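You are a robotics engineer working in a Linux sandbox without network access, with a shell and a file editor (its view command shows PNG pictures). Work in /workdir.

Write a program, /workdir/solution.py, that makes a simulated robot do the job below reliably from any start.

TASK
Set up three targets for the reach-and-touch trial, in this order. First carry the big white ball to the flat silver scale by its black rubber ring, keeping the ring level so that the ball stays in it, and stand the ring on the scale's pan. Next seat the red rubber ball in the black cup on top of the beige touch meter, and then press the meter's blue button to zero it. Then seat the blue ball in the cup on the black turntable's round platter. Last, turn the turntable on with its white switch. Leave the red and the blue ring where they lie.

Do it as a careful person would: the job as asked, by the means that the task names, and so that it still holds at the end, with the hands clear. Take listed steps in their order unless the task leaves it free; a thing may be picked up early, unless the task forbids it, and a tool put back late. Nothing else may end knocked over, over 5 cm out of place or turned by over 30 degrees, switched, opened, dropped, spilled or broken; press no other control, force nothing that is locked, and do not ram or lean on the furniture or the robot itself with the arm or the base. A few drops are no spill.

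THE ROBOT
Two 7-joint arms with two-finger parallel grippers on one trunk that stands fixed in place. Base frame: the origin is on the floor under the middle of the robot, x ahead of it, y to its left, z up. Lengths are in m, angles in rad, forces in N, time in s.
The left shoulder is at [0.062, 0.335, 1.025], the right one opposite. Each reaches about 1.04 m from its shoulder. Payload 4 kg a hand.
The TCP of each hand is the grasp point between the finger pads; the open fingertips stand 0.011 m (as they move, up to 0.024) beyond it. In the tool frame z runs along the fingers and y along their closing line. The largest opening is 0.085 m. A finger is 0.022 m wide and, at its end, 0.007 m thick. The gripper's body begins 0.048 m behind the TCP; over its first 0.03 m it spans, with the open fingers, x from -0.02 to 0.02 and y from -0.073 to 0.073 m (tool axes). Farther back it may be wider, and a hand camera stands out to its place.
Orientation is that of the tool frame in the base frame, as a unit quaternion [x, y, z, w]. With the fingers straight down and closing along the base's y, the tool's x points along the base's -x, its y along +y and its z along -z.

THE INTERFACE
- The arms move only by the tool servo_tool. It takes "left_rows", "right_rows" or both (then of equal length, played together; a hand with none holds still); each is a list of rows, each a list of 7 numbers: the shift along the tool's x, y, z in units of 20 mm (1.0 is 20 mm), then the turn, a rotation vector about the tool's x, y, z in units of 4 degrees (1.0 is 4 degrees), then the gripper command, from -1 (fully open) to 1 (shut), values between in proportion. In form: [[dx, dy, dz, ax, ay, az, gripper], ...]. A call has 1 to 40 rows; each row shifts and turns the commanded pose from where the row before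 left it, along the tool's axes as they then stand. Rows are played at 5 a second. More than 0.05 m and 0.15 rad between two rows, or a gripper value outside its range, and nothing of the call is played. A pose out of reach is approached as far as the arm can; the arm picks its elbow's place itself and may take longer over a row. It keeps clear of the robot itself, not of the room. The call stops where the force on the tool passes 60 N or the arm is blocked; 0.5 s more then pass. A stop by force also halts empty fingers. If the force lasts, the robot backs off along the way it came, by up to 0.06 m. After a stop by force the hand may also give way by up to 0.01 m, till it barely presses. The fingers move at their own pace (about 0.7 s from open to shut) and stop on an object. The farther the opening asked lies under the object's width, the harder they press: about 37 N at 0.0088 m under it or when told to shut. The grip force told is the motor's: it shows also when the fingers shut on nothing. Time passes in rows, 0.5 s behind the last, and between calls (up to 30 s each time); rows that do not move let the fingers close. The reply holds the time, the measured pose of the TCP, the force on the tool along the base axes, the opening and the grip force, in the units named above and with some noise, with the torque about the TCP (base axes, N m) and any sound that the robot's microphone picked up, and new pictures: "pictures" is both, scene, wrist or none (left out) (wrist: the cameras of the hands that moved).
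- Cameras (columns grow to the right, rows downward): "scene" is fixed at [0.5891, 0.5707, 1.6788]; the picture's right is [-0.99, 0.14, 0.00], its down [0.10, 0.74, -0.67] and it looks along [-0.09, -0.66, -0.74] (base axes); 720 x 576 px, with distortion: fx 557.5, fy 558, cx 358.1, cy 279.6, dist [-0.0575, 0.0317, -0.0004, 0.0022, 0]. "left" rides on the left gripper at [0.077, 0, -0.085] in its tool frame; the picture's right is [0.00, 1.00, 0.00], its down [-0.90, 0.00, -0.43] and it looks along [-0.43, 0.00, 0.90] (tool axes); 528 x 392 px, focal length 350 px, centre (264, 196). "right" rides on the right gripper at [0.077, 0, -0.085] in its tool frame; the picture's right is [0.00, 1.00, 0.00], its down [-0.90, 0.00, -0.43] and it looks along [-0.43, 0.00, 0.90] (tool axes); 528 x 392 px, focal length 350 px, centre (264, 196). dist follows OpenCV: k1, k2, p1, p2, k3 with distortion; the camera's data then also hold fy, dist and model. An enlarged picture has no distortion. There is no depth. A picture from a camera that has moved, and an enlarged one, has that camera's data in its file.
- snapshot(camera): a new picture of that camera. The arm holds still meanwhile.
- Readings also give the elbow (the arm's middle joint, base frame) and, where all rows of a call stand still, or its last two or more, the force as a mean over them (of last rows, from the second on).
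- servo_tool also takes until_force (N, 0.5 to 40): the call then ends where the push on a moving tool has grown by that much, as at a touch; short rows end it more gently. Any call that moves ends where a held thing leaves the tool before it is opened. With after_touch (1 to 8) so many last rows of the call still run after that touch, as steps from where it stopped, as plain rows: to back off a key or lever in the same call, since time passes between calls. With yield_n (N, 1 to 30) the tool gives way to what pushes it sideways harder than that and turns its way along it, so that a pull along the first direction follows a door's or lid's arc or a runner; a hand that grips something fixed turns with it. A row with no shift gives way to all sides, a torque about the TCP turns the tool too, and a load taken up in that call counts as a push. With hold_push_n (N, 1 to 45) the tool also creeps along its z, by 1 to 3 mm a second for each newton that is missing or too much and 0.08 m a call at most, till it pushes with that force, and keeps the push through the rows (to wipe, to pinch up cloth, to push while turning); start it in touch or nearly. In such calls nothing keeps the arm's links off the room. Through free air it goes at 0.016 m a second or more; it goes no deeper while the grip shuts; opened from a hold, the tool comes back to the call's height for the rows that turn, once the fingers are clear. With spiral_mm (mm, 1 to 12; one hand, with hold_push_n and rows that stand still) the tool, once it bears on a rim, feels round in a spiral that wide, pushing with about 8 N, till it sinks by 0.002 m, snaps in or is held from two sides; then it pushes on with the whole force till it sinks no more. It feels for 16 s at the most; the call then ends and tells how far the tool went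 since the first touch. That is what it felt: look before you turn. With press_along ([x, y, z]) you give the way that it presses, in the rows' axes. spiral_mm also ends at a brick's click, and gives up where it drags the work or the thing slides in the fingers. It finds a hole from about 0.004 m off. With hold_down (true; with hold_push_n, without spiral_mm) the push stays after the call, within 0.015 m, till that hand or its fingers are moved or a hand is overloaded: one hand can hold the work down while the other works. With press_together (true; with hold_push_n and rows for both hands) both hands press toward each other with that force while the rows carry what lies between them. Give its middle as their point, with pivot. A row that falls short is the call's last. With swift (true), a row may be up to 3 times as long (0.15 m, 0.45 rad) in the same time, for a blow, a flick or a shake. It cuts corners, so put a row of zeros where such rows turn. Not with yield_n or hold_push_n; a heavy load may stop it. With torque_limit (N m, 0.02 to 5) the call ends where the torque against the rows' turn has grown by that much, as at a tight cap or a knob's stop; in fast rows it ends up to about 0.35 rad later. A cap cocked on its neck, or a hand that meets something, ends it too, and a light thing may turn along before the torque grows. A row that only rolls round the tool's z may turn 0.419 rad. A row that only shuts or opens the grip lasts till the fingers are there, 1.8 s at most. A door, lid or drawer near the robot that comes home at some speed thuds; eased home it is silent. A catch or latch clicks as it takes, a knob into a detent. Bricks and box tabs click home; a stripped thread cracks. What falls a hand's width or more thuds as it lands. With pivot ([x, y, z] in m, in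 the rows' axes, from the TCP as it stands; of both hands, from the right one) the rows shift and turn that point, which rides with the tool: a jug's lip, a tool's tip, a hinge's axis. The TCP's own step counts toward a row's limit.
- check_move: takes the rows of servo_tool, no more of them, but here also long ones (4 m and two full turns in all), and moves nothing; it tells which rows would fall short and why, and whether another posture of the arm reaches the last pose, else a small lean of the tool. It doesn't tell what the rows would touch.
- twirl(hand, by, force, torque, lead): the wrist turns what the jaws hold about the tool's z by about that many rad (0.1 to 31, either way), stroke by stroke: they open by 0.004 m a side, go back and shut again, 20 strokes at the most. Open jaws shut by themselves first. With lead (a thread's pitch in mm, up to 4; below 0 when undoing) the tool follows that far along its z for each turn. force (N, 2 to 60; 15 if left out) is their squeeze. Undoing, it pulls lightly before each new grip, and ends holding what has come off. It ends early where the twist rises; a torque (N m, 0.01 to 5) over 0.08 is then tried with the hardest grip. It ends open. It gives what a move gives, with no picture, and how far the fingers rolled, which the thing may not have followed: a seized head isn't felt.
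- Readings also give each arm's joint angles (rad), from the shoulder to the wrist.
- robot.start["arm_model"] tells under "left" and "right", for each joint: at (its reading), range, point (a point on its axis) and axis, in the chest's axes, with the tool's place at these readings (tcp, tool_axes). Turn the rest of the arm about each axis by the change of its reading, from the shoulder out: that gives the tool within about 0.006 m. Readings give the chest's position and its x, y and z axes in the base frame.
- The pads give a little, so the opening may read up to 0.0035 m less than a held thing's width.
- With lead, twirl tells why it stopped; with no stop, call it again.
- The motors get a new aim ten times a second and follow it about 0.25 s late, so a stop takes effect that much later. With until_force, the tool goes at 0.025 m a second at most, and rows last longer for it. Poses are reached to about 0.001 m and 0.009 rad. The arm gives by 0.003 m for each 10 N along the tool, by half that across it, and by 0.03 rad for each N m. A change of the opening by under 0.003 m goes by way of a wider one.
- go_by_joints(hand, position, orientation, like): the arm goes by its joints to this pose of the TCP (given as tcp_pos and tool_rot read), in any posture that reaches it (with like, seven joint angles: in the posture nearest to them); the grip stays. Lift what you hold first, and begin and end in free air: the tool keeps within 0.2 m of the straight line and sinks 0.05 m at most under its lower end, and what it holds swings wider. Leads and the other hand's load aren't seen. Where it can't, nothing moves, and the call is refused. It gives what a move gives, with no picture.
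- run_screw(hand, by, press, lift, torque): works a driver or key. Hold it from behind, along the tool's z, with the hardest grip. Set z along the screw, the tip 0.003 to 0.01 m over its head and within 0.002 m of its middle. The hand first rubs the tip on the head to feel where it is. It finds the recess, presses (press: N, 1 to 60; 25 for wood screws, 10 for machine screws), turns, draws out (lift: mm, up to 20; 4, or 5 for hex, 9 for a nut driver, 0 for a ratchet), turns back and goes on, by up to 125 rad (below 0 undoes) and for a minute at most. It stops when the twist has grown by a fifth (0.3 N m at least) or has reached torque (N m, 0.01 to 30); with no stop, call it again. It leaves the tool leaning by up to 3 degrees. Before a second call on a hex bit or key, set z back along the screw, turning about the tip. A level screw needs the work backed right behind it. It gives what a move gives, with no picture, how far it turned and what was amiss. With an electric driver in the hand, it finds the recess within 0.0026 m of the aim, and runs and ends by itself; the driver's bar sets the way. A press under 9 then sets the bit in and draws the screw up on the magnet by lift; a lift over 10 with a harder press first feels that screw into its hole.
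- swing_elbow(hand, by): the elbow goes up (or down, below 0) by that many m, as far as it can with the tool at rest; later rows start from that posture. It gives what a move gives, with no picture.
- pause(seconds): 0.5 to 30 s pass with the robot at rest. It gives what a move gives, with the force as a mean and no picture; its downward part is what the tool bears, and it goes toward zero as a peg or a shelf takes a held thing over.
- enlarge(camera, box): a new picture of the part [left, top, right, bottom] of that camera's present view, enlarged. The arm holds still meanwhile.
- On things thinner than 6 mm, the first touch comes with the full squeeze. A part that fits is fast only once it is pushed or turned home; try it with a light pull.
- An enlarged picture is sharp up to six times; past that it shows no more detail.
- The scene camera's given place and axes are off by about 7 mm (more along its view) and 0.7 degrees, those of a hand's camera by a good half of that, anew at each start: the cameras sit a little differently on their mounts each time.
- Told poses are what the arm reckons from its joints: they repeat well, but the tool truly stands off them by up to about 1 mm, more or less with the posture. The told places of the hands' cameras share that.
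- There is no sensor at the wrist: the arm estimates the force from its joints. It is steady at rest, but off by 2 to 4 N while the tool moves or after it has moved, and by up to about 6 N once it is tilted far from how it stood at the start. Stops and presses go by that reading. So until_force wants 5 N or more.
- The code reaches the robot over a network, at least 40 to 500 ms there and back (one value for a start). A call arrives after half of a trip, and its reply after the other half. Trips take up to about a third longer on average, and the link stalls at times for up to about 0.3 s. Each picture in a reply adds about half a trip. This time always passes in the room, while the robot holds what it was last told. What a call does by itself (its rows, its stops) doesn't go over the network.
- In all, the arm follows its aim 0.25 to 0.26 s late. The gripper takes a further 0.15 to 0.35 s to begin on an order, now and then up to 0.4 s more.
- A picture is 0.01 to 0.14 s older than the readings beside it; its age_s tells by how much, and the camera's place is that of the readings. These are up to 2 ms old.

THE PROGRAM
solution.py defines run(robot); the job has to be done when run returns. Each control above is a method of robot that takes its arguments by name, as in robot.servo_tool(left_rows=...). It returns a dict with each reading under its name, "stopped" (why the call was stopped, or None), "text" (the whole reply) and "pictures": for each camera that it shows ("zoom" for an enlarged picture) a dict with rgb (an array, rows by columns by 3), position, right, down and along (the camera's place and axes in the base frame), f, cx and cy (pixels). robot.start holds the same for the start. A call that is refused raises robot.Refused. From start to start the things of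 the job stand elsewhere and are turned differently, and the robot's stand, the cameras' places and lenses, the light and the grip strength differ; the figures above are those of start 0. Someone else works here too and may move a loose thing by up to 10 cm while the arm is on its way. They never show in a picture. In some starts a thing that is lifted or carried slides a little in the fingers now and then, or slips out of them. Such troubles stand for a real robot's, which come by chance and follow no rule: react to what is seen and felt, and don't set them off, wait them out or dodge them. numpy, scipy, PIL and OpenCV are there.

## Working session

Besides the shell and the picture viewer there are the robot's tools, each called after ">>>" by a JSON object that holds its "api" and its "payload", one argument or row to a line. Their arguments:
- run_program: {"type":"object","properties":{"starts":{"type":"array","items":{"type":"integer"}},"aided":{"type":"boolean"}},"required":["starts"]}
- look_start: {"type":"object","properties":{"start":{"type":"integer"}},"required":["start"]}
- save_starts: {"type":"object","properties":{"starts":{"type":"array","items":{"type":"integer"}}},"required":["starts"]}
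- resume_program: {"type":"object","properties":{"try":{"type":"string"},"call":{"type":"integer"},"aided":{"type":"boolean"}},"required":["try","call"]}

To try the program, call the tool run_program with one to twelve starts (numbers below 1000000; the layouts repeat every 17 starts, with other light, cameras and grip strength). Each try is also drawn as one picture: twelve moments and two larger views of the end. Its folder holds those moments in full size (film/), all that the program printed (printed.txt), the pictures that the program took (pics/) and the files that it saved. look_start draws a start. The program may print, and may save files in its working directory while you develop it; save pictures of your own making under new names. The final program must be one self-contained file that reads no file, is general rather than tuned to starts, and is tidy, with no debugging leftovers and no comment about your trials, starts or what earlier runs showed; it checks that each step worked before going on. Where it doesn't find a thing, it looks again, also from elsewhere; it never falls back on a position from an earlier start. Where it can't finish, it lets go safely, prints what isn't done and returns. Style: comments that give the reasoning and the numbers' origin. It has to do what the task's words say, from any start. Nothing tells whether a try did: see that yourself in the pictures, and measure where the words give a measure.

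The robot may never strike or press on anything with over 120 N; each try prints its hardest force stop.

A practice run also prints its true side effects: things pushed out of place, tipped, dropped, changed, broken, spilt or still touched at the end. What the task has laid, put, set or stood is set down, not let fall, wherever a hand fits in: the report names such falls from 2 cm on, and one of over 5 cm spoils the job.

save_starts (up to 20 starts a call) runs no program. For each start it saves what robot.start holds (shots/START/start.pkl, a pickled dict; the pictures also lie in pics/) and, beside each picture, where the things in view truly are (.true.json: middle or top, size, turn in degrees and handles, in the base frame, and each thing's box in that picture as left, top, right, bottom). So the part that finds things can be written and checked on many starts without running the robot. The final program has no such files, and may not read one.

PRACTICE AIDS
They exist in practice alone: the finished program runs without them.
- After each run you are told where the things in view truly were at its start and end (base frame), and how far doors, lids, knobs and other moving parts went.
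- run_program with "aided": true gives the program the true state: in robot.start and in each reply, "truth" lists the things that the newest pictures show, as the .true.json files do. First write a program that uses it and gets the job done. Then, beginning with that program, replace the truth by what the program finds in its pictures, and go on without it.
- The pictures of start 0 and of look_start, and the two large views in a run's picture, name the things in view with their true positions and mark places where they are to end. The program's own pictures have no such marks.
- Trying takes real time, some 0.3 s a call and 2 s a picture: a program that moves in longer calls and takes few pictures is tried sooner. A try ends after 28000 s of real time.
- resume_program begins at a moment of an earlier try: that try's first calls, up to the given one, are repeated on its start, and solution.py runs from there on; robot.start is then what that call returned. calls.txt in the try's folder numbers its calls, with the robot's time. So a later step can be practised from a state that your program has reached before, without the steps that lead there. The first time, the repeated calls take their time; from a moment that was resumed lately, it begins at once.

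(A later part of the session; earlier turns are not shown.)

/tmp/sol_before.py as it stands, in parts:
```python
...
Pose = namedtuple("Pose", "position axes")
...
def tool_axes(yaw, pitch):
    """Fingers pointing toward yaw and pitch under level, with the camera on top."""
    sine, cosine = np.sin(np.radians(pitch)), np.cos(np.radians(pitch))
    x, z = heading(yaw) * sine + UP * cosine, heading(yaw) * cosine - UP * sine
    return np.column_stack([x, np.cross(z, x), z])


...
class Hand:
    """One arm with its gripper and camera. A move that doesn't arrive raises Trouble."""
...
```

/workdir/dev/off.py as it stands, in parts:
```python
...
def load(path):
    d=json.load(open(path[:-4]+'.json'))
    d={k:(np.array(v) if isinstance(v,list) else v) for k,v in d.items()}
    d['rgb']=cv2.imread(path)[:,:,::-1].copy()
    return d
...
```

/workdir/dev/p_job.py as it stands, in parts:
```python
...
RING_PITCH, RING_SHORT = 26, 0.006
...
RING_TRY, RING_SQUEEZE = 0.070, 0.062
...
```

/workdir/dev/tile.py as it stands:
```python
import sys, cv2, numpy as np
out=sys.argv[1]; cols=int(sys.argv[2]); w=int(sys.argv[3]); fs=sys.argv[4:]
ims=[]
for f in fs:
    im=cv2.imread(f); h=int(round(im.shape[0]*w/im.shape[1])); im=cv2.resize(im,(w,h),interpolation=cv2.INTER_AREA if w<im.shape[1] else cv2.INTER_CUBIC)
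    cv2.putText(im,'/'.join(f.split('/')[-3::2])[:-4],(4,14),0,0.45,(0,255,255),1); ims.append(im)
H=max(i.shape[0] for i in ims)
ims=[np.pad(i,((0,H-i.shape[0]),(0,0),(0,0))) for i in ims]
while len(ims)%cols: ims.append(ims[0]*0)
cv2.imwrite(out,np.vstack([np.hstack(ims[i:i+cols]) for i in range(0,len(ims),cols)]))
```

View /workdir/runs/026_start134/film.png

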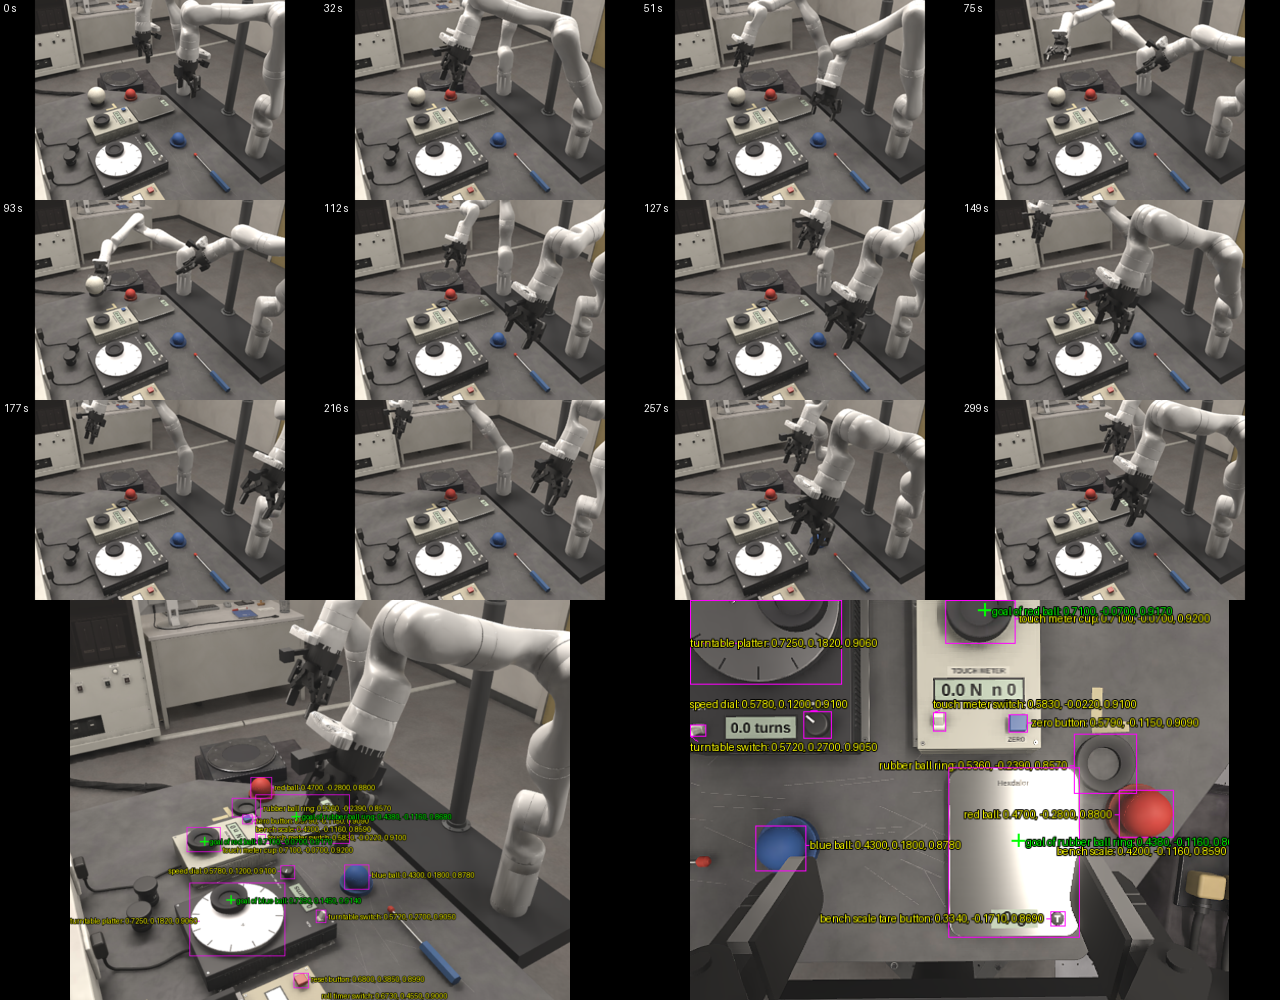

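```bash
cd /workdir; grep -E "^\s+(27|29|31|35|39|40|41|42|43) " runs/026_start134/log.txt | cut -c1-260; grep -A2 -E "^\s+40 " runs/026_start134/log.txt | cut -c1-900; ls runs/026_start134 runs/026_start134/film; cat dev/trailer.py; sed -n 38,43p runs/026_start134/calls.txt | cut -c1-600
```

```text
  27 go_by r t75.0 p[0.6176, -0.38, 1.0896] w0.0851 g0.0 F[0.1, 0.7, -1.6] q[-1.28, 1.03, -1.45, 1.54, 0.0, 0.81, 1.24]
  29 servo r t77.5 p[0.618, -0.379, 0.9374] w0.0851 g0.2 F[-2.4, 1.0, 0.4] q[-1.26, 1.28, -1.31, 1.69, 0.12, 0.59, 1.4]
  31 servo r t81.4 p[0.6261, -0.3682, 0.8704] w0.0851 g0.0 F[-2.0, -1.7, -0.7] q[-1.22, 1.39, -1.24, 1.7, 0.18, 0.49, 1.46]
  35 servo r t87.5 p[0.6489, -0.335, 0.8664] w0.0851 g0.0 F[-2.2, 0.7, -1.8] q[-1.13, 1.39, -1.23, 1.69, 0.17, 0.43, 1.43]
  39 servo r t93.1 p[0.6483, -0.3361, 0.9349] w0.0752 g43.2 F[-1.2, 0.0, -2.0] q[-1.14, 1.26, -1.29, 1.67, 0.12, 0.5, 1.36]
  40 servo r t96.2 p[0.5072, -0.2153, 0.9515] w0.0632 g0.1 F[-1.2, 1.5, 0.1] q[-1.2, 1.23, -1.39, 2.11, 0.16, 0.3, 1.38]
  41 servo r t97.5 p[0.5091, -0.2193, 0.9513] w0.0851 g0.0 F[0.1, -1.0, -0.2] q[-1.2, 1.23, -1.39, 2.1, 0.16, 0.31, 1.37]
  42 servo r t99.2 p[0.4926, -0.257, 0.9696] w0.0851 g0.0 F[-1.3, -0.5, -0.4] q[-1.32, 1.22, -1.44, 2.08, 0.15, 0.44, 1.38]
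  43 servo r t100.9 p[0.4932, -0.2565, 1.0906] w0.0851 g0.1 F[-0.8, 0.2, -0.8] q[-1.38, 1.02, -1.66, 1.94, 0.01, 0.65, 1.24]
  40 servo r t96.2 p[0.5072, -0.2153, 0.9515] w0.0632 g0.1 F[-1.2, 1.5, 0.1] q[-1.2, 1.23, -1.39, 2.11, 0.16, 0.3, 1.38]
     > stops so far: 1, the hardest at 72 N
     > stopped in row 13 (right hand): the force on the tool passed its limit at 72 N (the readings are from after the stop); the commanded pose is now the measured on
runs/026_start134:
calls.txt
film
film.png
log.txt
pics
printed.txt
solution.py

runs/026_start134/film:
00_0s.png
01_32s.png
02_51s.png
03_75s.png
04_93s.png
05_112s.png
06_127s.png
07_149s.png
08_177s.png
09_216s.png
10_257s.png
11_299s.png


# ---- development only
trace = print
def run(robot, _run=run):
    import sys, json, builtins, traceback
    np.set_printoptions(precision=4, suppress=True, linewidth=200)
    log = open('log.txt', 'w', buffering=1); out = sys.stdout
    class Tee:
        def write(s, t):
            log.write(t)
            if t.startswith(('Trying', 'Not done', 'The ')): out.write(t[:200] + '\n')
        def flush(s): pass
    sys.stdout = Tee()
    T = {}; N = [0]
    def note(r):
        for t in r.get('truth') or []:
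            n = t['name']; c = np.array(t.get('centre', t.get('top')))
            if n not in ('white ball', 'red ball', 'blue ball', 'bench scale', 'touch probe'): continue
            if n in T and np.linalg.norm(T[n] - c) > 0.003: print('      truth', n, T[n], '->', c)
            T[n] = c
    note(robot.start)
    class Spy:
        def __getattr__(s, name):
            f = getattr(robot, name)
            if name in ('start', 'Refused'): return f
            def call(**k):
                N[0] += 1; r = f(**k)
                h = k.get('hand') or k.get('camera') or ('left' if 'left_rows' in k else 'right')
                if 'time' in r and name != 'check_move':
                    print(f"  {N[0]} {name[:5]} {h[0]} t{r['time']} p{r[h+'_tcp_pos']} w{r[h+'_width']} g{r[h+'_grasp_force']} F{r[h+'_contact_force']} q{np.round(r[h+'_joint angles'],2).tolist()}")
                    for l in r['text'].split('\n'):
                        if not l.startswith(('time', 'left_', 'right_', 'chest', 'right joints', 'left joints')): print('     >', l[:160])
                else: print(f"  {N[0]} {name} {h}")
                note(r); return r
            return call
    try: _run(Spy())
    except Exception: traceback.print_exc(file=out); traceback.print_exc(file=log)
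    sys.stdout = out
38 91.0 s servo_tool
39 93.1 s servo_tool
40 96.2 s servo_tool
41 97.5 s servo_tool
42 99.2 s servo_tool
43 100.9 s servo_tool
```

```bash
cd /workdir; python - <<'E'
import pickle,glob,numpy as np
f=sorted(glob.glob('shots/*/start.pkl'))
print(f[:30])
s=pickle.load(open(f[0],'rb'))
import pprint
pprint.pprint(s['arm_model']['right'])
E
for d in runs/*start*; do if grep -q "blocked\|passed its limit" $d/log.txt 2>/dev/null; then echo $d; grep -B2 "blocked\|passed its limit" $d/log.txt | cut -c1-330 | head -8; fi; done
```

```text
['shots/0/start.pkl', 'shots/1/start.pkl', 'shots/10/start.pkl', 'shots/11/start.pkl', 'shots/12/start.pkl', 'shots/13/start.pkl', 'shots/14/start.pkl', 'shots/15/start.pkl', 'shots/16/start.pkl', 'shots/2/start.pkl', 'shots/3/start.pkl', 'shots/4/start.pkl', 'shots/5/start.pkl', 'shots/6/start.pkl', 'shots/7/start.pkl', 'shots/8/start.pkl', 'shots/9/start.pkl']
{'at': [-0.85382, 0.08412, -0.07522, 1.46206, 0.00593, 1.59663, -2.36492],
 'axis': [[0.0, 0.0, 1.0],
          [0.7538, 0.657, 0.0],
          [-0.0553, 0.0634, -0.9965],
          [0.7025, 0.7116, 0.0063],
          [-0.7113, 0.7024, -0.0247],
          [0.7026, 0.7116, 0.0005],
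          [0.0005, -0.0011, 1.0]],
 'point': [[0.06, -0.33, -0.1284],
           [0.0559, -0.3335, 0.0],
           [0.0628, -0.3511, 0.2096],
           [0.0789, -0.3599, 0.4193],
           [0.2316, -0.5017, 0.4245],
           [0.3071, -0.576, 0.4271],
           [0.3071, -0.5757, 0.2597]],
 'range': [[-3.05433, 3.05433],
           [-2.19911, 2.19911],
           [-3.05433, 3.05433],
           [0.03491, 2.53073],
           [-3.05433, 3.05433],
           [-2.04204, 2.04204],
           [-3.05433, 3.05433]],
 'slides': [False, False, False, False, False, False, False],
 'tcp': [0.3071, -0.5755, 0.1176],
 'tool_axes': [[-1.0, 0.0024, 0.0005],
               [0.0024, 1.0, 0.0011],
               [-0.0005, 0.0011, -1.0]]}
runs/007_start15
right go [ 0.6125 -0.3766  0.9359] err mm [-390.1  163.1  -88.9] rot [-10.03 -36.74 167.64] F [-2.4, -2.4, 1.4] w 0.0852 t 19.3
     q [-0.145, 1.182, -1.281, 1.955, 0.621, 1.536, 2.445] elbow [0.4409, -0.396, 1.1903] gf 0.0
STOP stopped in row 4 (right hand): the force on the tool passed its limit at 65 N (t
right go [ 0.6254 -0.3613  0.8699] err mm [-405.9  149.   -36.1] rot [-15.87 -36.14 167.64] F [-1.0, -0.1, 2.1] w 0.0852 t 20.8
   > stops so far: 1, the hardest at 65 N
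   > stopped in row 4 (right hand): the force on the tool passed its limit at 65 N (the readings are from after the stop); the commanded pose is now the measured one
--
STOP stopped in row 4 (right hand): the force on the tool changed by as much as was a
runs/007_start2
right go [ 0.4515 -0.3301  0.9371] err mm [-78.9  96.4 -41.2] rot [-11.33 -36.18 170.88] F [-0.5, -1.1, 0.1] w 0.0853 t 72.5
     q [-0.923, 1.009, -1.51, 2.014, 0.642, 1.056, 2.293] elbow [0.2629, -0.6181, 1.2538] gf 0.1
STOP stopped in row 4 (right hand): the force on the tool passed its limit at 62 N (t
right go [ 0.4668 -0.33    0.89  ] err mm [-96.1 100.2 -18.4] rot [-13.97 -29.45 171.49] F [0.6, -1.8, 5.3] w 0.0856 t 74.8
   > stops so far: 1, the hardest at 62 N
   > stopped in row 4 (right hand): the force on the tool passed its limit at 62 N (the readings are from after the stop); the commanded pose is now the measured one
runs/007_start23
right go [ 0.7125 -0.3266  0.9359] err mm [-455.7   99.3 -151.4] rot [ -8.98 -36.96 165.49] F [0.4, -0.7, 0.5] w 0.0852 t 20.1
     q [-0.103, 1.148, -0.956, 1.883, 0.621, 1.377, 2.716] elbow [0.4388, -0.377, 1.2019] gf 0.0
STOP stopped in row 4 (right hand): the force on the tool passed its limit at 60 N (t
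right go [ 0.7254 -0.3113  0.8699] err mm [-471.    91.4 -118.8] rot [-12.97 -39.91 164.97] F [-0.1, -0.4, 0.2] w 0.0852 t 21.5
   > stops so far: 1, the hardest at 60 N
   > stopped in row 4 (right hand): the force on the tool passed its limit at 60 N (the readings are from after the stop); the commanded pose is now the measured one
--
STOP stopped in row 5 (right hand): the force on the tool changed by as much as was a
runs/007_start5
   > right hand out of reach, approached as far as the arm can: row 9 (row 9: joint 4 at its end (1 is at the shoulder); short by 0.005 m and 0.122 rad)
     q [-0.227, 0.346, -1.532, 2.527, 0.843, 0.764, 2.831] elbow [0.1902, -0.3721, 1.423] gf 0.0
STOP stopped in row 6 (right hand): the arm was blocked (hand on something outside); 
right go [ 0.6125 -0.3266  0.9359] err mm [-378.   189.7  -87.2] rot [  24.86   14.22 -138.16] F [-7.4, 5.3, 5.8] w 0.0836 t 23.9
   > stops so far: 1
   > stopped in row 6 (right hand): the arm was blocked (hand on something outside); the commanded pose is now the measured one
--
   > stops so far: 1
runs/026_start134
  40 servo r t96.2 p[0.5072, -0.2153, 0.9515] w0.0632 g0.1 F[-1.2, 1.5, 0.1] q[-1.2, 1.23, -1.39, 2.11, 0.16, 0.3, 1.38]
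     > stops so far: 1, the hardest at 72 N
     > stopped in row 13 (right hand): the force on the tool passed its limit at 72 N (the readings are from after the stop); the commanded pose is now the measured on
      truth white ball [ 0.662 -0.317  0.973] -> [ 0.41  -0.021  0.917]
Trying to stand the white ball's ring on the scale: the right hand was stopped: stopped in row 13 (right hand): the force on the tool passed its limit at 72 N (the readings are from after the stop); the commanded pose is now the measured one
```

```bash
cd /workdir; cat dev/mkexp.sh dev/build.sh; cat dev/x4.py | head -40; cat dev/ed.py; ls runs/026_start134/pics | head -40
```

```text
#!/bin/bash
# builds solution.py from the parts with an experiment's run(); $1 = experiment file
cd /workdir; cat dev/p_head.py dev/p_see.py dev/p_arm.py dev/p_job.py $1 dev/trailer.py > solution.py
python -c "import ast;ast.parse(open('solution.py').read())"
#!/bin/bash
cd /workdir; cat dev/p_head.py dev/p_see.py dev/p_arm.py dev/p_job.py > solution.py
if [ "$1" = final ]; then sed -i '/^ *trace(/d' solution.py; else cat dev/trailer.py >> solution.py; fi
python -c "import ast;ast.parse(open('solution.py').read())"

_find = Job.find_things
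def _pre(self):
    # takes up the state after the real slip of try 020_start200
    self.ring = self.right.pose.position
    self.right.release(); self.right.rise()
    _find(self)
    self.known['white'] = at_height(self.ring, 0.902)
Job.find_things = _pre
TRIES = 2
def _stop(self): raise Trouble('end of experiment')
Job.seat_red_ball = _stop
def sub(f,a,b):
    s=open(f).read();assert s.count(a)>=1,(f,a);open(f,'w').write(s.replace(a,b))
def cut(f,a,b,new):
    s=open(f).read();i=s.index(a);j=s.index(b,i);open(f,'w').write(s[:i]+new+s[j:])
J='/workdir/dev/p_job.py';A='/workdir/dev/p_arm.py';S='/workdir/dev/p_see.py';H='/workdir/dev/p_head.py'
000_left.json
000_left.png
000_right.json
000_right.png
000_scene.json
000_scene.png
003_left.json
003_left.png
006_right.json
006_right.png
008_right.json
008_right.png
012_right.json
012_right.png
014_right.json
014_right.png
018_left.json
018_left.png
020_left.json
020_left.png
026_right.json
026_right.png
028_right.json
028_right.png
032_left.json
032_left.png
037_right.json
037_right.png
039_right.json
039_right.png
044_right.json
044_right.png
061_right.json
061_right.png
066_right.json
066_right.png
070_right.json
070_right.png
072_right.json
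072_right.png
```

View /workdir/runs/026_start134/film/04_93s.png

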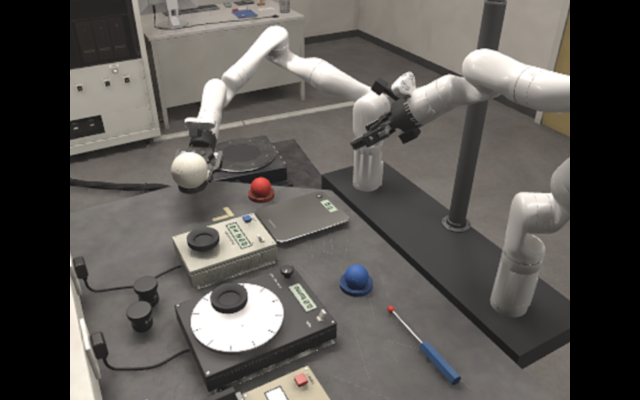

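```bash
cd /workdir; cat > dev/x5.py <<'E'

def run(robot):
    h = Hand(robot, "right"); h.opening = RING_SQUEEZE
    goal = Pose(np.array([0.4338, -0.1347, 0.9347]), tool_axes(80, RING_PITCH))
    rows = h.rows(goal, 0.02)
    print(len(rows))
    def tell(r):
        for t in r.get('truth') or []:
            if t['name'] in ('white ball', 'rubber ball ring', 'red ball'): print('   ', t['name'], t.get('centre', t.get('top')))
    r = robot.servo_tool(right_rows=rows[:5], pictures='both'); tell(r)
    for i in range(5, len(rows)):
        r = robot.servo_tool(right_rows=rows[i:i+1], pictures='scene'); tell(r)
        if r['stopped']: break
E
dev/mkexp.sh dev/x5.py
```

```text
(no output)
```

>>> {"api": "resume_program", "payload": {
  "try": "026_start134",
  "call": 39,
  "aided": true
}}

```text
start 134: the program ran to its end; ended at 98 s after 4 calls; force stops 0; side effects: ball ring was dropped, not set down; rubber ball ring was let fall 7 cm into its place; picture: runs/027_start134/film.png
truly, at the start (base frame, m): rubber ball ring middle [0.66, -0.32, 0.857], turned -90.0 degrees; bench scale pan top [0.438, -0.116, 0.868], turned -90.0 degrees; red ball middle [0.47, -0.28, 0.88], turned -90.0 degrees; touch meter seat top [0.71, -0.07, 0.917], turned -90.0 degrees; zero button middle [0.579, -0.115, 0.909], slid to -0.0 (shut 0.0, open 0.004); blue ball middle [0.43, 0.18, 0.878], turned -90.0 degrees; turntable cup top [0.725, 0.145, 0.914], turned -90.0 degrees; turntable switch middle [0.572, 0.27, 0.905], turned to -25.0 degrees (shut -25.0, open 25.0); bench scale middle [0.42, -0.116, 0.859], turned -90.0 degrees; rubber ball ring middle [0.43, 0.18, 0.857], turned -90.0 degrees; bench scale tare button middle [0.334, -0.171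, 0.869], slid to -0.0 (shut 0.0, open 0.002); speed dial middle [0.578, 0.12, 0.91], turned to -50.0 degrees (shut -50.0, open 50.0); rubber ball ring middle [0.47, -0.28, 0.857], turned -90.0 degrees; touch meter switch middle [0.583, -0.022, 0.91], turned to 25.0 degrees (shut -25.0, open 25.0); white ball middle [0.66, -0.32, 0.902], turned -90.0 degrees; touch probe middle [0.41, 0.393, 0.86], turned -90.0 degrees
truly, at the end (base frame, m): rubber ball ring middle [0.541, -0.25, 0.857], turned -80.0 degrees; bench scale pan top [0.438, -0.116, 0.868], turned -90.0 degrees; red ball middle [0.47, -0.28, 0.88], turned -90.0 degrees; touch meter seat top [0.71, -0.07, 0.917], turned -90.0 degrees; zero button middle [0.579, -0.115, 0.909], slid to -0.0 (shut 0.0, open 0.004); blue ball middle [0.43, 0.18, 0.878], turned -90.0 degrees; turntable cup top [0.725, 0.145, 0.914], turned -90.0 degrees; turntable switch middle [0.572, 0.27, 0.905], turned to -25.0 degrees (shut -25.0, open 25.0); rubber ball ring middle [0.469, -0.28, 0.857], turned -90.0 degrees; bench scale middle [0.42, -0.116, 0.859], turned -90.0 degrees; touch meter switch middle [0.583, -0.022, 0.91], turned to 25.0 degrees (shut -25.0, open 25.0); bench scale tare button middle [0.334, -0.171, 0.869], slid to -0.0 (shut 0.0, open 0.002); touch meter cup middle [0.71, -0.07, 0.92], slid to 0.0 (shut -0.001, open 0.006); white ball middle [0.793, -0.203, 0.9], turned -165.0 degrees; rubber ball ring middle [0.43, 0.18, 0.857], turned -90.0 degrees; speed dial middle [0.578, 0.12, 0.91], turned to -50.0 degrees (shut -50.0, open 50.0)
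truly, parts that move: zero button slides from 0 (shut) to 4 (open) mm: -0 at the start, -0 to -0 on the way, -0 at the end; turntable switch turns from -25 (shut) to 25 (open) degrees: -25 at the start, -25 to -25 on the way, -25 at the end; bench scale tare button slides from 0 (shut) to 2 (open) mm: -0 at the start, -0 to -0 on the way, -0 at the end; speed dial turns from -50 (shut) to 50 (open) degrees: -50 at the start, -50 to -50 on the way, -50 at the end; touch meter switch turns from -25 (shut) to 25 (open) degrees: 25 at the start, 25 to 25 on the way, 25 at the end; turntable platter turns from 0 (shut) to 360 (open) degrees: 0 at the start, 0 to 0 on the way, 0 at the end; touch meter cup slides from -1 (shut) to 6 (open) mm: 0 at the start, 0 to 0 on the way, 0 at the end; reset button slides from 0 (shut) to 4 (open) mm: -0 at the start, -0 to -0 on the way, -0 at the end
```

```bash
cd /workdir; cat runs/027_start134/log.txt | cut -c1-220; ls runs/027_start134/pics; python dev/tile.py /tmp/a.png 2 640 $(ls runs/027_start134/pics/*scene.png | tail -4)
```

```text
15
  1 servo r t94.8 p[0.5765, -0.2684, 0.9342] w0.0752 g42.9 F[-0.6, -0.6, -0.9] q[-1.15, 1.25, -1.32, 1.87, 0.13, 0.45, 1.37]
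      truth white ball [ 0.662 -0.317  0.973] -> [ 0.587 -0.247  0.972]
    rubber ball ring [0.586, -0.251, 0.924]
    red ball [0.47, -0.28, 0.88]
    white ball [0.587, -0.247, 0.972]
    rubber ball ring [0.47, -0.28, 0.857]
    rubber ball ring [0.43, 0.18, 0.857]
  2 servo r t95.9 p[0.5627, -0.2553, 0.9346] w0.0752 g43.2 F[-0.7, -0.1, -1.2] q[-1.15, 1.24, -1.33, 1.91, 0.14, 0.44, 1.37]
      truth white ball [ 0.587 -0.247  0.972] -> [ 0.573 -0.234  0.973]
    rubber ball ring [0.571, -0.238, 0.925]
    red ball [0.47, -0.28, 0.88]
    white ball [0.573, -0.234, 0.973]
    rubber ball ring [0.47, -0.28, 0.857]
    rubber ball ring [0.43, 0.18, 0.857]
  3 servo r t96.9 p[0.5483, -0.2417, 0.935] w0.0752 g0.0 F[-0.4, -0.7, -0.9] q[-1.15, 1.24, -1.33, 1.95, 0.14, 0.42, 1.37]
      truth white ball [ 0.573 -0.234  0.973] -> [ 0.581 -0.194  0.918]
    rubber ball ring [0.545, -0.242, 0.876]
    red ball [0.47, -0.28, 0.88]
    white ball [0.581, -0.194, 0.918]
    rubber ball ring [0.47, -0.28, 0.857]
    rubber ball ring [0.43, 0.18, 0.857]
  4 servo r t98.1 p[0.5405, -0.2346, 0.9339] w0.0621 g0.2 F[0.4, 0.1, -0.5] q[-1.14, 1.24, -1.34, 1.96, 0.14, 0.42, 1.37]
     > stopped in row 1 (right hand): the held thing left the tool; the commanded pose is now the measured one
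      truth white ball [ 0.581 -0.194  0.918] -> [ 0.788 -0.203  0.9  ]
    rubber ball ring [0.541, -0.25, 0.857]
    red ball [0.47, -0.28, 0.88]
    rubber ball ring [0.469, -0.28, 0.857]
    white ball [0.788, -0.203, 0.9]
    rubber ball ring [0.43, 0.18, 0.857]
053_right.json
053_right.png
053_scene.json
053_scene.png
054_scene.json
054_scene.png
055_scene.json
055_scene.png
056_scene.json
056_scene.png
```

View /tmp/a.png

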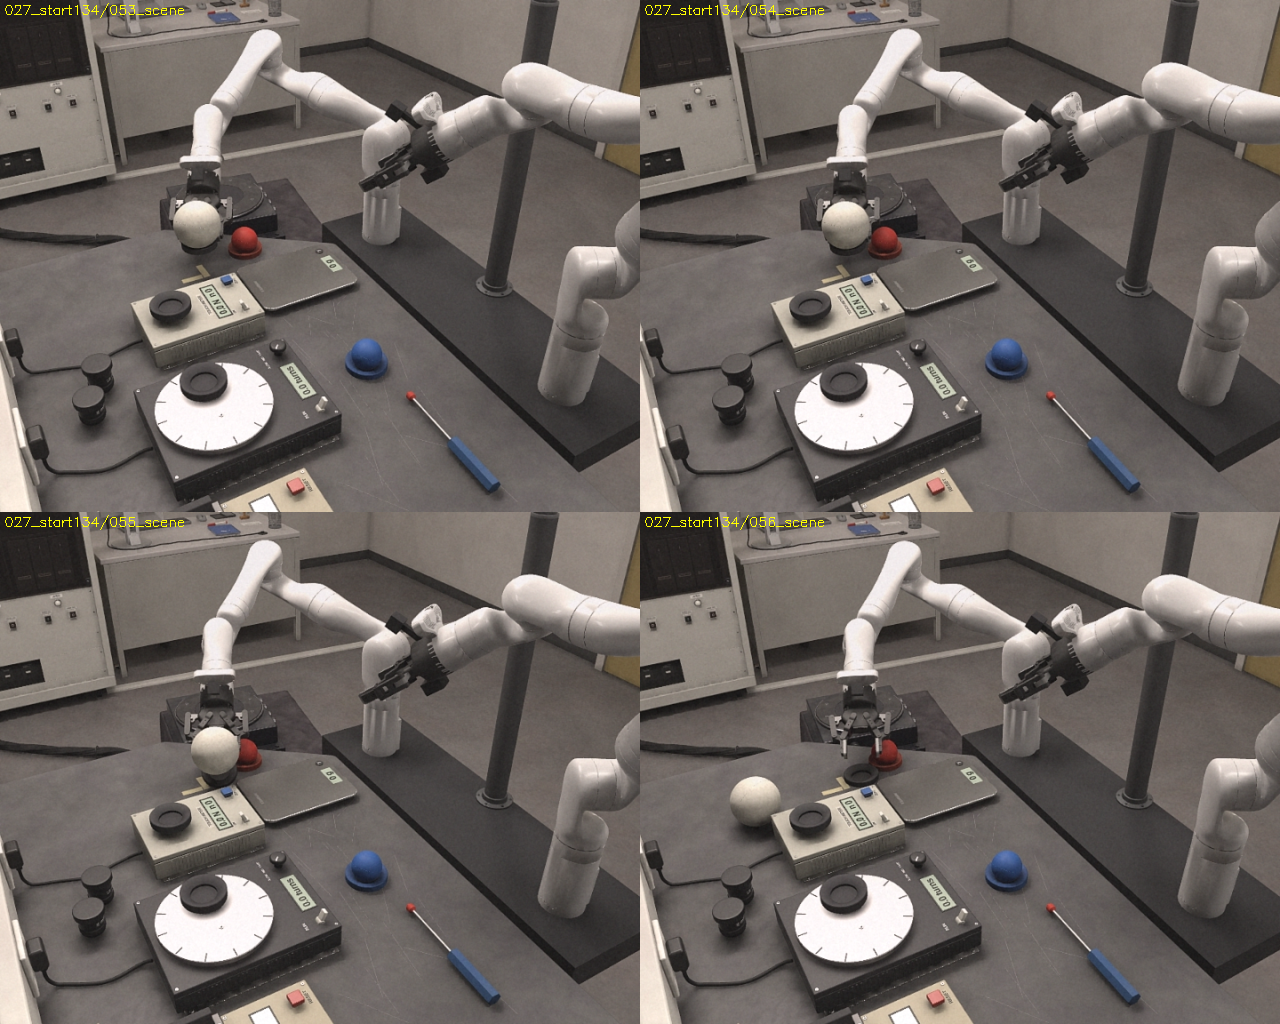

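```bash
cd /workdir; for d in runs/02[3-6]_start*; do s=${d##*start}; echo "$((s%17)) $d $(grep 'CARRY z' $d/log.txt 2>/dev/null | awk '{printf "%.3f ", $3}')"; done | sort -n | awk 'NF>2' | head -60; sed 's/ q\[.*//' runs/026_start208/log.txt | grep -B6 -A8 "Trying" | cut -c1-260
```

```text
4 runs/026_start208 0.930 0.991 0.986 
6 runs/026_start125 0.945 0.990 0.985 
6 runs/026_start210 0.945 0.990 0.986 
7 runs/026_start126 0.930 0.992 0.986 
8 runs/026_start127 0.950 0.991 0.987 
9 runs/026_start128 0.950 0.991 0.986 
10 runs/026_start129 0.935 0.991 0.985 
11 runs/026_start130 0.950 0.990 0.987 
12 runs/026_start131 0.945 0.990 0.986 
13 runs/026_start132 0.935 0.992 0.987 
14 runs/026_start133 0.935 0.991 0.986 
15 runs/026_start134 0.935 
  24 go_by l t57.9 p[0.3834, 0.0098, 1.156] w0.0851 g0.1 F[2.3, 0.8, -4.2]
  25 snapshot left
SCALE 0.85 [ 0.4704 -0.1413  0.868 ] 0
ROOM 0.002777777777777778 [ 0.48   -0.1593  0.8847] 65.0 0.5544869107277571
ROOM 0.0 [ 0.6973 -0.3376  0.8667] 54.99999999999999 1
  26 servo r t64.5 p[0.6873, -0.2962, 1.089] w0.0851 g0.0 F[0.4, -1.3, -0.3]
Trying to stand the white ball's ring on the scale: it found no way there; nothing moved
  28 go_by l t69.2 p[0.5499, 0.4503, 1.1503] w0.0851 g0.0 F[2.1, -2.9, -1.0]
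  29 go_by r t72.9 p[0.6757, -0.3218, 1.0897] w0.0851 g0.0 F[0.2, 0.2, -0.2]
  30 servo r t74.0 p[0.6754, -0.3223, 1.0719] w0.0851 g0.0 F[0.5, -0.6, -0.9]
  31 snapshot right
  32 servo r t75.5 p[0.6749, -0.3224, 1.091] w0.0851 g0.0 F[0.2, -1.5, -0.8]
  33 go_by r t76.8 p[0.6276, -0.2698, 1.0901] w0.0851 g0.0 F[0.1, -1.0, 0.7]
  34 servo r t77.7 p[0.6292, -0.2691, 1.0602] w0.0851 g0.0 F[-0.1, -1.6, -0.7]
  35 snapshot right
```

```bash
cd /workdir; cat dev/p_see.py
```

```text
# ---------------------------------------------------------------------------- seeing

# The left finger in its camera's picture when open, with 15 px for the mount's error.
FINGER_PIXELS = np.array([[0, 300], [80, 238], [165, 238], [165, 335], [130, 392], [0, 392]])
# How large a thing may seem, to a camera that is up to 2 cm off its told height.
SIZES = np.linspace(0.96, 1.04, 5)

Scale = namedtuple("Scale", "middle yaw pan")
Meter = namedtuple("Meter", "cup button yaw")
Turntable = namedtuple("Turntable", "platter cup switch yaw")


class View:
    """A hand camera's picture. Pixels that fingers or other things hide are NaN."""

    def __init__(self, picture, balance, mount):
        self.focal = picture["f"]
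        self.middle = np.array([picture["cx"], picture["cy"]]) - 0.5
        self.told_origin = np.array(picture["position"])
        self.told_axes = np.column_stack([picture[k] for k in ("right", "down", "along")])
        self.origin = self.told_origin + self.told_axes @ mount[:3]
        self.axes = self.told_axes @ Rotation.from_rotvec(mount[3:]).as_matrix()
        # A little blur against the grain; the added 4 keeps ratios of dark pixels calm.
        self.rgb = (cv2.GaussianBlur(picture["rgb"].astype("f"), (0, 0), 0.8) + 4) / balance
        fingers = np.zeros(self.rgb.shape[:2], np.uint8)
        cv2.fillPoly(fingers, [FINGER_PIXELS], 1)
        self.rgb[(fingers | fingers[:, ::-1]) > 0] = np.nan

    @property
    def light(self):
        """The log of the brightness, so that differences don't depend on the exposure."""
        return np.log(self.rgb.mean(axis=2))

    def tint(self, colour):
        """How far red or blue stands out: 0 for grey, 1 for the pure colour."""
        red, green, blue = np.moveaxis(self.rgb, 2, 0)
        if colour == "red":
            return 1 - np.maximum(green, blue) / red
        return 1 - (red + green) / (2 * blue)

    def pixels(self, points):
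        local = (points - self.origin) @ self.axes
        return self.middle + self.focal * local[..., :2] / np.maximum(local[..., 2:], 1e-3)

    def sample(self, image, points):
        where = self.pixels(points).astype("f")
        rows = where.reshape(-1, where.shape[-2], 2)
        values = cv2.remap(image, rows, None, cv2.INTER_LINEAR, borderValue=np.nan)
        return values.reshape(where.shape[:-1])

    def grid(self, near, half, cell, z, yaw=0):
        """A square of points at height z, laid out along a thing's axes."""
        steps = np.arange(-half, half + cell / 2, cell)
        local = np.stack(np.meshgrid(steps, steps, indexing="ij"), axis=-1)
        return offset(at_height(near, z), yaw, local)

    def slid(self, point, z):
        """The point at height z that lies on the same line of sight."""
        sight = point - self.origin
        return self.origin + sight * (z - self.origin[2]) / sight[2]

    def aim(self, z):
        """The point at height z in the middle of the picture."""
        return self.slid(self.origin + self.axes[:, 2], z)

    def hide(self, spheres):
        for *centre, radius in spheres:
            corners = self.pixels(self.outline(np.array(centre), radius, solid=True))
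            cv2.fillPoly(self.rgb, [corners.astype(np.int32)], (np.nan,) * 3)

    def outline(self, centres, radius, solid, count=24):
        """Points round level discs, or round the silhouettes of balls if solid."""
        turn = np.linspace(0, 2 * np.pi, count, endpoint=False)[:, None]
        centres = centres[..., None, :]
        if not solid:
            return centres + radius * np.hstack([np.cos(turn), np.sin(turn), 0 * turn])
        sight = centres - self.origin
        distance = np.linalg.norm(sight, axis=-1, keepdims=True)
        across = np.cross(sight, self.axes[:, 0])
        across /= np.linalg.norm(across, axis=-1, keepdims=True)
        rim = across * np.cos(turn) + np.cross(sight / distance, across) * np.sin(turn)
        return centres + rim * radius / np.sqrt(np.maximum(1 - (radius / distance) ** 2, 0.1))


def mean_of_seen(values, least):
    """The mean over the last axis, or -1 where less than that share of it is seen."""
    seen = np.isfinite(values)
    mean = np.nansum(values, axis=-1) / np.maximum(seen.sum(axis=-1), 1)
    return np.where(seen.mean(axis=-1) >= least, mean, -1)


def fit_outline(view, image, guess, radius, solid, sign, bands=(0.12, 0.07, 0.04)):
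    """Fits a level disc or a ball of known radius to the edges near a guess.

    sign is 1 for a thing brighter than what lies round it, -1 for a darker one and 0 for
    either. Gives the centre and the share of the seen outline that edges bear out.
    """
    centre = np.array(guess, float)
    for band in bands:
        sizes = radius * (1 + np.linspace(-band, band, 41))
        rings = np.array([view.outline(centre, size, solid, 72) for size in sizes])
        pixel = np.linalg.norm(centre - view.origin) / view.focal
        fall = -np.gradient(view.sample(image, rings), sizes / pixel, axis=0)
        fall = sign * fall if sign else np.abs(fall)
        seen = np.flatnonzero(np.isfinite(fall).all(axis=0))
        # The grain makes steps of about 1 % a pixel; a true edge makes several.
        sharp = seen[fall[:, seen].max(axis=0) > 0.015]
        if len(sharp) < 20:
            return centre, 0.0
        rays = rings[fall[:, sharp].argmax(axis=0), sharp] - view.origin
        rays /= np.linalg.norm(rays, axis=1, keepdims=True)

        def misses(step):
            place = centre + step
            if solid:
                away = np.cross(rays, place - view.origin)
            else:
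                away = view.origin + rays * (place[2] - view.origin[2]) / rays[:, 2:] - place
            return (np.linalg.norm(away, axis=1) - radius) / pixel

        # Solving for a step from zero makes the solver set out by millimetres, not by metres.
        fit = least_squares(misses, np.zeros(3), loss="cauchy", x_scale=0.002)
        centre = centre + fit.x
    return centre, np.sum(np.abs(fit.fun) < 1.2) / len(seen)


def find_round(view, z, radius, solid, contrast, near=None, within=0.45, least=0.6, clear=0.85):
    """All discs or balls of this size at about this height, the clearest first.

    They are brighter than what lies round them by the contrast, or darker if it is below 0.
    `least` of the outline has to be in view, and `clear` of that has to show the contrast.
    """
    places = view.grid(view.aim(z) if near is None else near, within, radius / 9, z)
    light = view.light
    inside = view.sample(light, view.outline(places, 0.87 * radius, solid))
    outside = view.sample(light, view.outline(places, 1.13 * radius, solid))
    # All directions that have the contrast count alike: a few strong ones are no circle.
    score = mean_of_seen(np.clip((inside - outside) / contrast, -1, 1), least)
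    found = []
    while score.max() > clear:
        own = np.linalg.norm(places - places[score == score.max()][0], axis=-1) < radius
        guess = places[own & (score > score.max() - 0.04)].mean(axis=0)
        centre, support = fit_outline(view, light, guess, radius, solid, np.sign(contrast))
        # A ball's distance follows from its size in the picture, to within some 3 %. A disc
        # shows its side wall too, so its known height is the better guide.
        slack = 0.015 + (0.04 if solid else 0.09) * (view.origin[2] - z)
        if support > 0.45 and abs(centre[2] - z) < slack:
            found.append(centre if solid else view.slid(centre, z))
        score[own] = -1
    return found


def find_white_ball(view, floor):
    found = find_round(view, floor + WHITE_ON_RING, RADIUS["white"], True, 0.2)
    return found[0] if found else None


def find_rings(view, floor, near, ball):
    """The ring that the white ball has left: under the ball if that lies on its rim.

    There a third of the ring shows, dark in the ball's shade. In the open most of it shows,
    but it shines and is only a tenth darker than the table.
    """
    view.hide([[*ball, RADIUS["white"] + 0.003]])
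    search = (-0.15, ball, 0.04, 0.33) if on_rim(ball, floor) else (-0.07, near, 0.15, 0.7)
    return find_round(view, floor + RING_HEIGHT / 2, RING_RADIUS, False, *search)


def on_rim(ball, floor):
    """On the ring's rim, the white ball lies 12 mm higher than in its hollow."""
    return abs(ball[2] - floor - RING_HEIGHT - RADIUS["white"]) < 0.006


def patches(view, colour, z, least_tint):
    """The coloured patches of a picture, laid on height z: middle, area and girth.

    The girth is the radius of the largest circle in the patch, and the middle is that
    circle's. So a ball is told from an empty ring, even where the two touch.
    """
    cell = 0.001
    places = view.grid(view.aim(z), min(0.4, view.origin[2] - z), cell, z)
    tint = view.sample(view.tint(colour), places)
    mask = (tint > least_tint).astype(np.uint8)
    # Glints and seams leave gaps of a few mm.
    mask = cv2.morphologyEx(mask, cv2.MORPH_CLOSE, cv2.getStructuringElement(2, (9, 9)))
    depth = cv2.distanceTransform(mask, cv2.DIST_L2, cv2.DIST_MASK_PRECISE) * cell
    count, labels, stats, _ = cv2.connectedComponentsWithStats(mask)
    for label in range(1, count):
        area = stats[label, cv2.CC_STAT_AREA] * cell ** 2
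        if area > 1e-4:
            own = np.where(labels == label, depth, 0)
            yield places[own >= own.max() - cell].mean(axis=0), area, own.max()


def find_small_ball(view, colour, floor):
    """The middle of the red or blue ball. Nothing else of its colour is half as thick."""
    radius = RADIUS[colour]
    thick = [(girth, middle) for middle, _, girth in patches(view, colour, floor + radius, 0.25)
             if 0.75 * radius < girth < 2 * radius]
    if not thick:
        return None
    girth, middle = max(thick, key=lambda patch: patch[0])
    if girth > 1.15 * radius:
        # The patch is as wide as the ring round the ball, so its middle is that of the ring.
        middle = at_height(view.slid(middle, floor + 0.011), middle[2])
    return middle


def find_buttons(view):
    """Blue patches that have the zero button's size; glare leaves it only a pale tint."""
    return [middle for middle, area, girth in patches(view, "blue", BUTTON_TOP, 0.14)
            if 0.6 < area / BUTTON_SIDE ** 2 < 2.2 and girth > 0.35 * BUTTON_SIDE]


def find_cups(view, rim, near=None, within=0.45):
    return find_round(view, rim, CUP_RADIUS, False, -0.2, near, within)


def find_meter(view):
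    """The meter is the black cup that has a blue button at the right distance."""
    for button in find_buttons(view):
        for cup in find_cups(view, METER_RIM, button, 0.16):
            if abs(apart(cup, button) - np.linalg.norm(BUTTON_FROM_CUP)) < 0.012:
                return Meter(cup, button, bearing(button - cup) - bearing(BUTTON_FROM_CUP))
    return None


def find_switch(view, near, yaw):
    """The pivot of the white lever that stands out from the black lid near this place."""
    places = view.grid(near, 0.03, 0.0005, DECK_TOP + 0.008, yaw)
    light = view.sample(view.light, places)
    # The lever and its foot show as 24 x 14 mm; lettering, screws and glints are thinner.
    white = (light > np.nanmedian(light) + 0.35).astype(np.uint8)
    white = cv2.morphologyEx(white, cv2.MORPH_OPEN, np.ones((13, 13), np.uint8))
    count, labels = cv2.connectedComponents(white)
    blots = [places[labels == label] for label in range(1, count)]
    middles = [blot.mean(axis=0) for blot in blots if 1e-4 < len(blot) * 0.0005 ** 2 < 6e-4]
    # While it is off, the lever leans forward, which puts the blot 4 mm before the pivot.
    pivots = [at_height(middle, DECK_TOP) + 0.004 * heading(yaw) for middle in middles]
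    return min((p for p in pivots if apart(p, near) < 0.02),
               key=lambda p: apart(p, near), default=None)


def find_turntable(view):
    """A bright platter with a cup on it; the display on the lid tells where its front is."""
    yaws = np.arange(-180, 180, 0.5)
    edge = np.array([[x, y] for x in (-1, 1) for y in np.linspace(-0.9, 0.9, 10)]
                    + [[x, y] for x in (-0.5, 0, 0.5) for y in (-1, 1)])
    margin = 0.003 * np.where(np.abs(edge) == 1, edge, 0)
    # The cup takes up or hides as much as a quarter of the platter's outline.
    for platter in find_round(view, PLATTER_TOP, PLATTER_RADIUS, False, 0.2, clear=0.65):
        lid, light, score = at_height(platter, DECK_TOP), view.light, -1
        for size in SIZES:
            inside, outside = (view.sample(light, np.array([offset(
                lid, yaw, size * DISPLAY_FROM_PLATTER + edge * DISPLAY_HALF + side * margin)
                for yaw in yaws])) for side in (-1, 1))
            score = np.maximum(score, mean_of_seen(np.clip((inside - outside) / 0.4, -1, 1), 0.7))
        if score.max() < 0.5:
            continue
        yaw = bearing(sum(heading(yaw) for yaw in yaws[score > score.max() - 0.05]))
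        cups = [cup for cup in find_cups(view, PLATTER_RIM, platter, 0.06)
                if abs(apart(cup, platter) - CUP_ORBIT) < 0.008]
        if cups:
            return Turntable(platter, cups[0], offset(lid, yaw, SWITCH_FROM_PLATTER), yaw)
    return None


def score_scale(flat, cell):
    """For each cell of a level map, how well four edges frame a scale centred on it.

    Edges are the only sure sign, as the polished top shows anything from white to grey.
    """
    half = np.round(SCALE_HALF / cell).astype(int)
    length, width = 2 * half - 15                       # without the rounded corners
    steps = [np.abs(np.gradient(flat, axis=axis)) for axis in (0, 1)]
    shares = []
    for axis, side in enumerate([(width, 1), (1, length)]):
        # The share of a side that shows an edge running the right way. The less of it is
        # seen, the nearer that share is taken to a half.
        edges = np.clip((steps[axis] - steps[1 - axis]) / 0.04, 0, 1)
        shares.append((cv2.blur(np.nan_to_num(edges), side) + 0.1)
                      / (cv2.blur(np.isfinite(edges).astype("f"), side) + 0.2))
    score = 0
    for size in SIZES:
        sides = [np.roll(shares[axis], round(way * size * SCALE_HALF[axis] / cell), axis)
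                 for axis in (0, 1) for way in (-1, 1)]
        score = np.maximum(score, 0.75 * np.mean(sides, axis=0) + 0.25 * np.min(sides, axis=0))
    # Within the edges the top is smooth, and on the whole no darker than the table.
    rough, seen, level = (cv2.blur(np.nan_to_num(image).astype("f"), (width, length))
                          for image in (np.maximum(*steps) > 0.1, np.isfinite(flat), flat))
    inside = np.zeros(flat.shape, bool)
    inside[half[0]:-half[0], half[1]:-half[1]] = True
    return np.where(inside & (seen > 0.4) & (level > -0.2), score - rough, 0)


def find_scale(view, meter, before=None):
    """The scale, anywhere in the picture or near where it was before."""
    if meter is None:
        return None
    cell, light = 0.002, view.light
    near, half = (view.aim(PAN_TOP), 0.36) if before is None else (before.middle, 0.25)
    yaws = np.arange(-90, 90, 2) if before is None else before.yaw + np.arange(-40, 41, 2)
    # The meter's top has much the same outline, so it is left out.
    meter_middle = offset(at_height(meter.cup, PAN_TOP), meter.yaw, METER_FROM_CUP)
    matches = []
    for yaw in yaws:
        places = view.grid(near, half, cell, PAN_TOP, yaw)
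        score = score_scale(view.sample(light, places), cell)
        score[np.linalg.norm(places - meter_middle, axis=-1) < 0.13] = 0
        matches.append((score.max(), places[score == score.max()][0], yaw))
    score, middle, yaw = max(matches, key=lambda match: match[0])
    trace('SCALE', round(float(score), 2), middle, yaw)
    # The whole scale scores 0.75 to 0.9; partly hidden by the other hand, 0.65 or more.
    if score < (0.7 if before is None else 0.6):
        return None
    if before is None:
        # The front is the end with the sharp print of the display and the tare button. That
        # has a detail of 0.1, or half of it in glare. The maker's name at the back has up to
        # 0.04, which is also granted to an end that isn't in view.
        detail = np.abs(light - cv2.GaussianBlur(light, (0, 0), 2))
        front, back = (max(mean_of_seen(view.sample(detail, view.grid(
            offset(middle, facing, spot), 0.01, 0.001, PAN_TOP).reshape(-1, 3)), 0.8)
            for spot in SCALE_PRINT) for facing in (yaw, yaw + 180))
        lesser = min(front, back) if min(front, back) >= 0 else 0.04
        if max(front, back) < max(0.045, 1.5 * lesser):
            return None
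        yaw += 180 * (back > front)
    return Scale(middle, yaw, offset(middle, yaw, PAN_FROM_SCALE))
```

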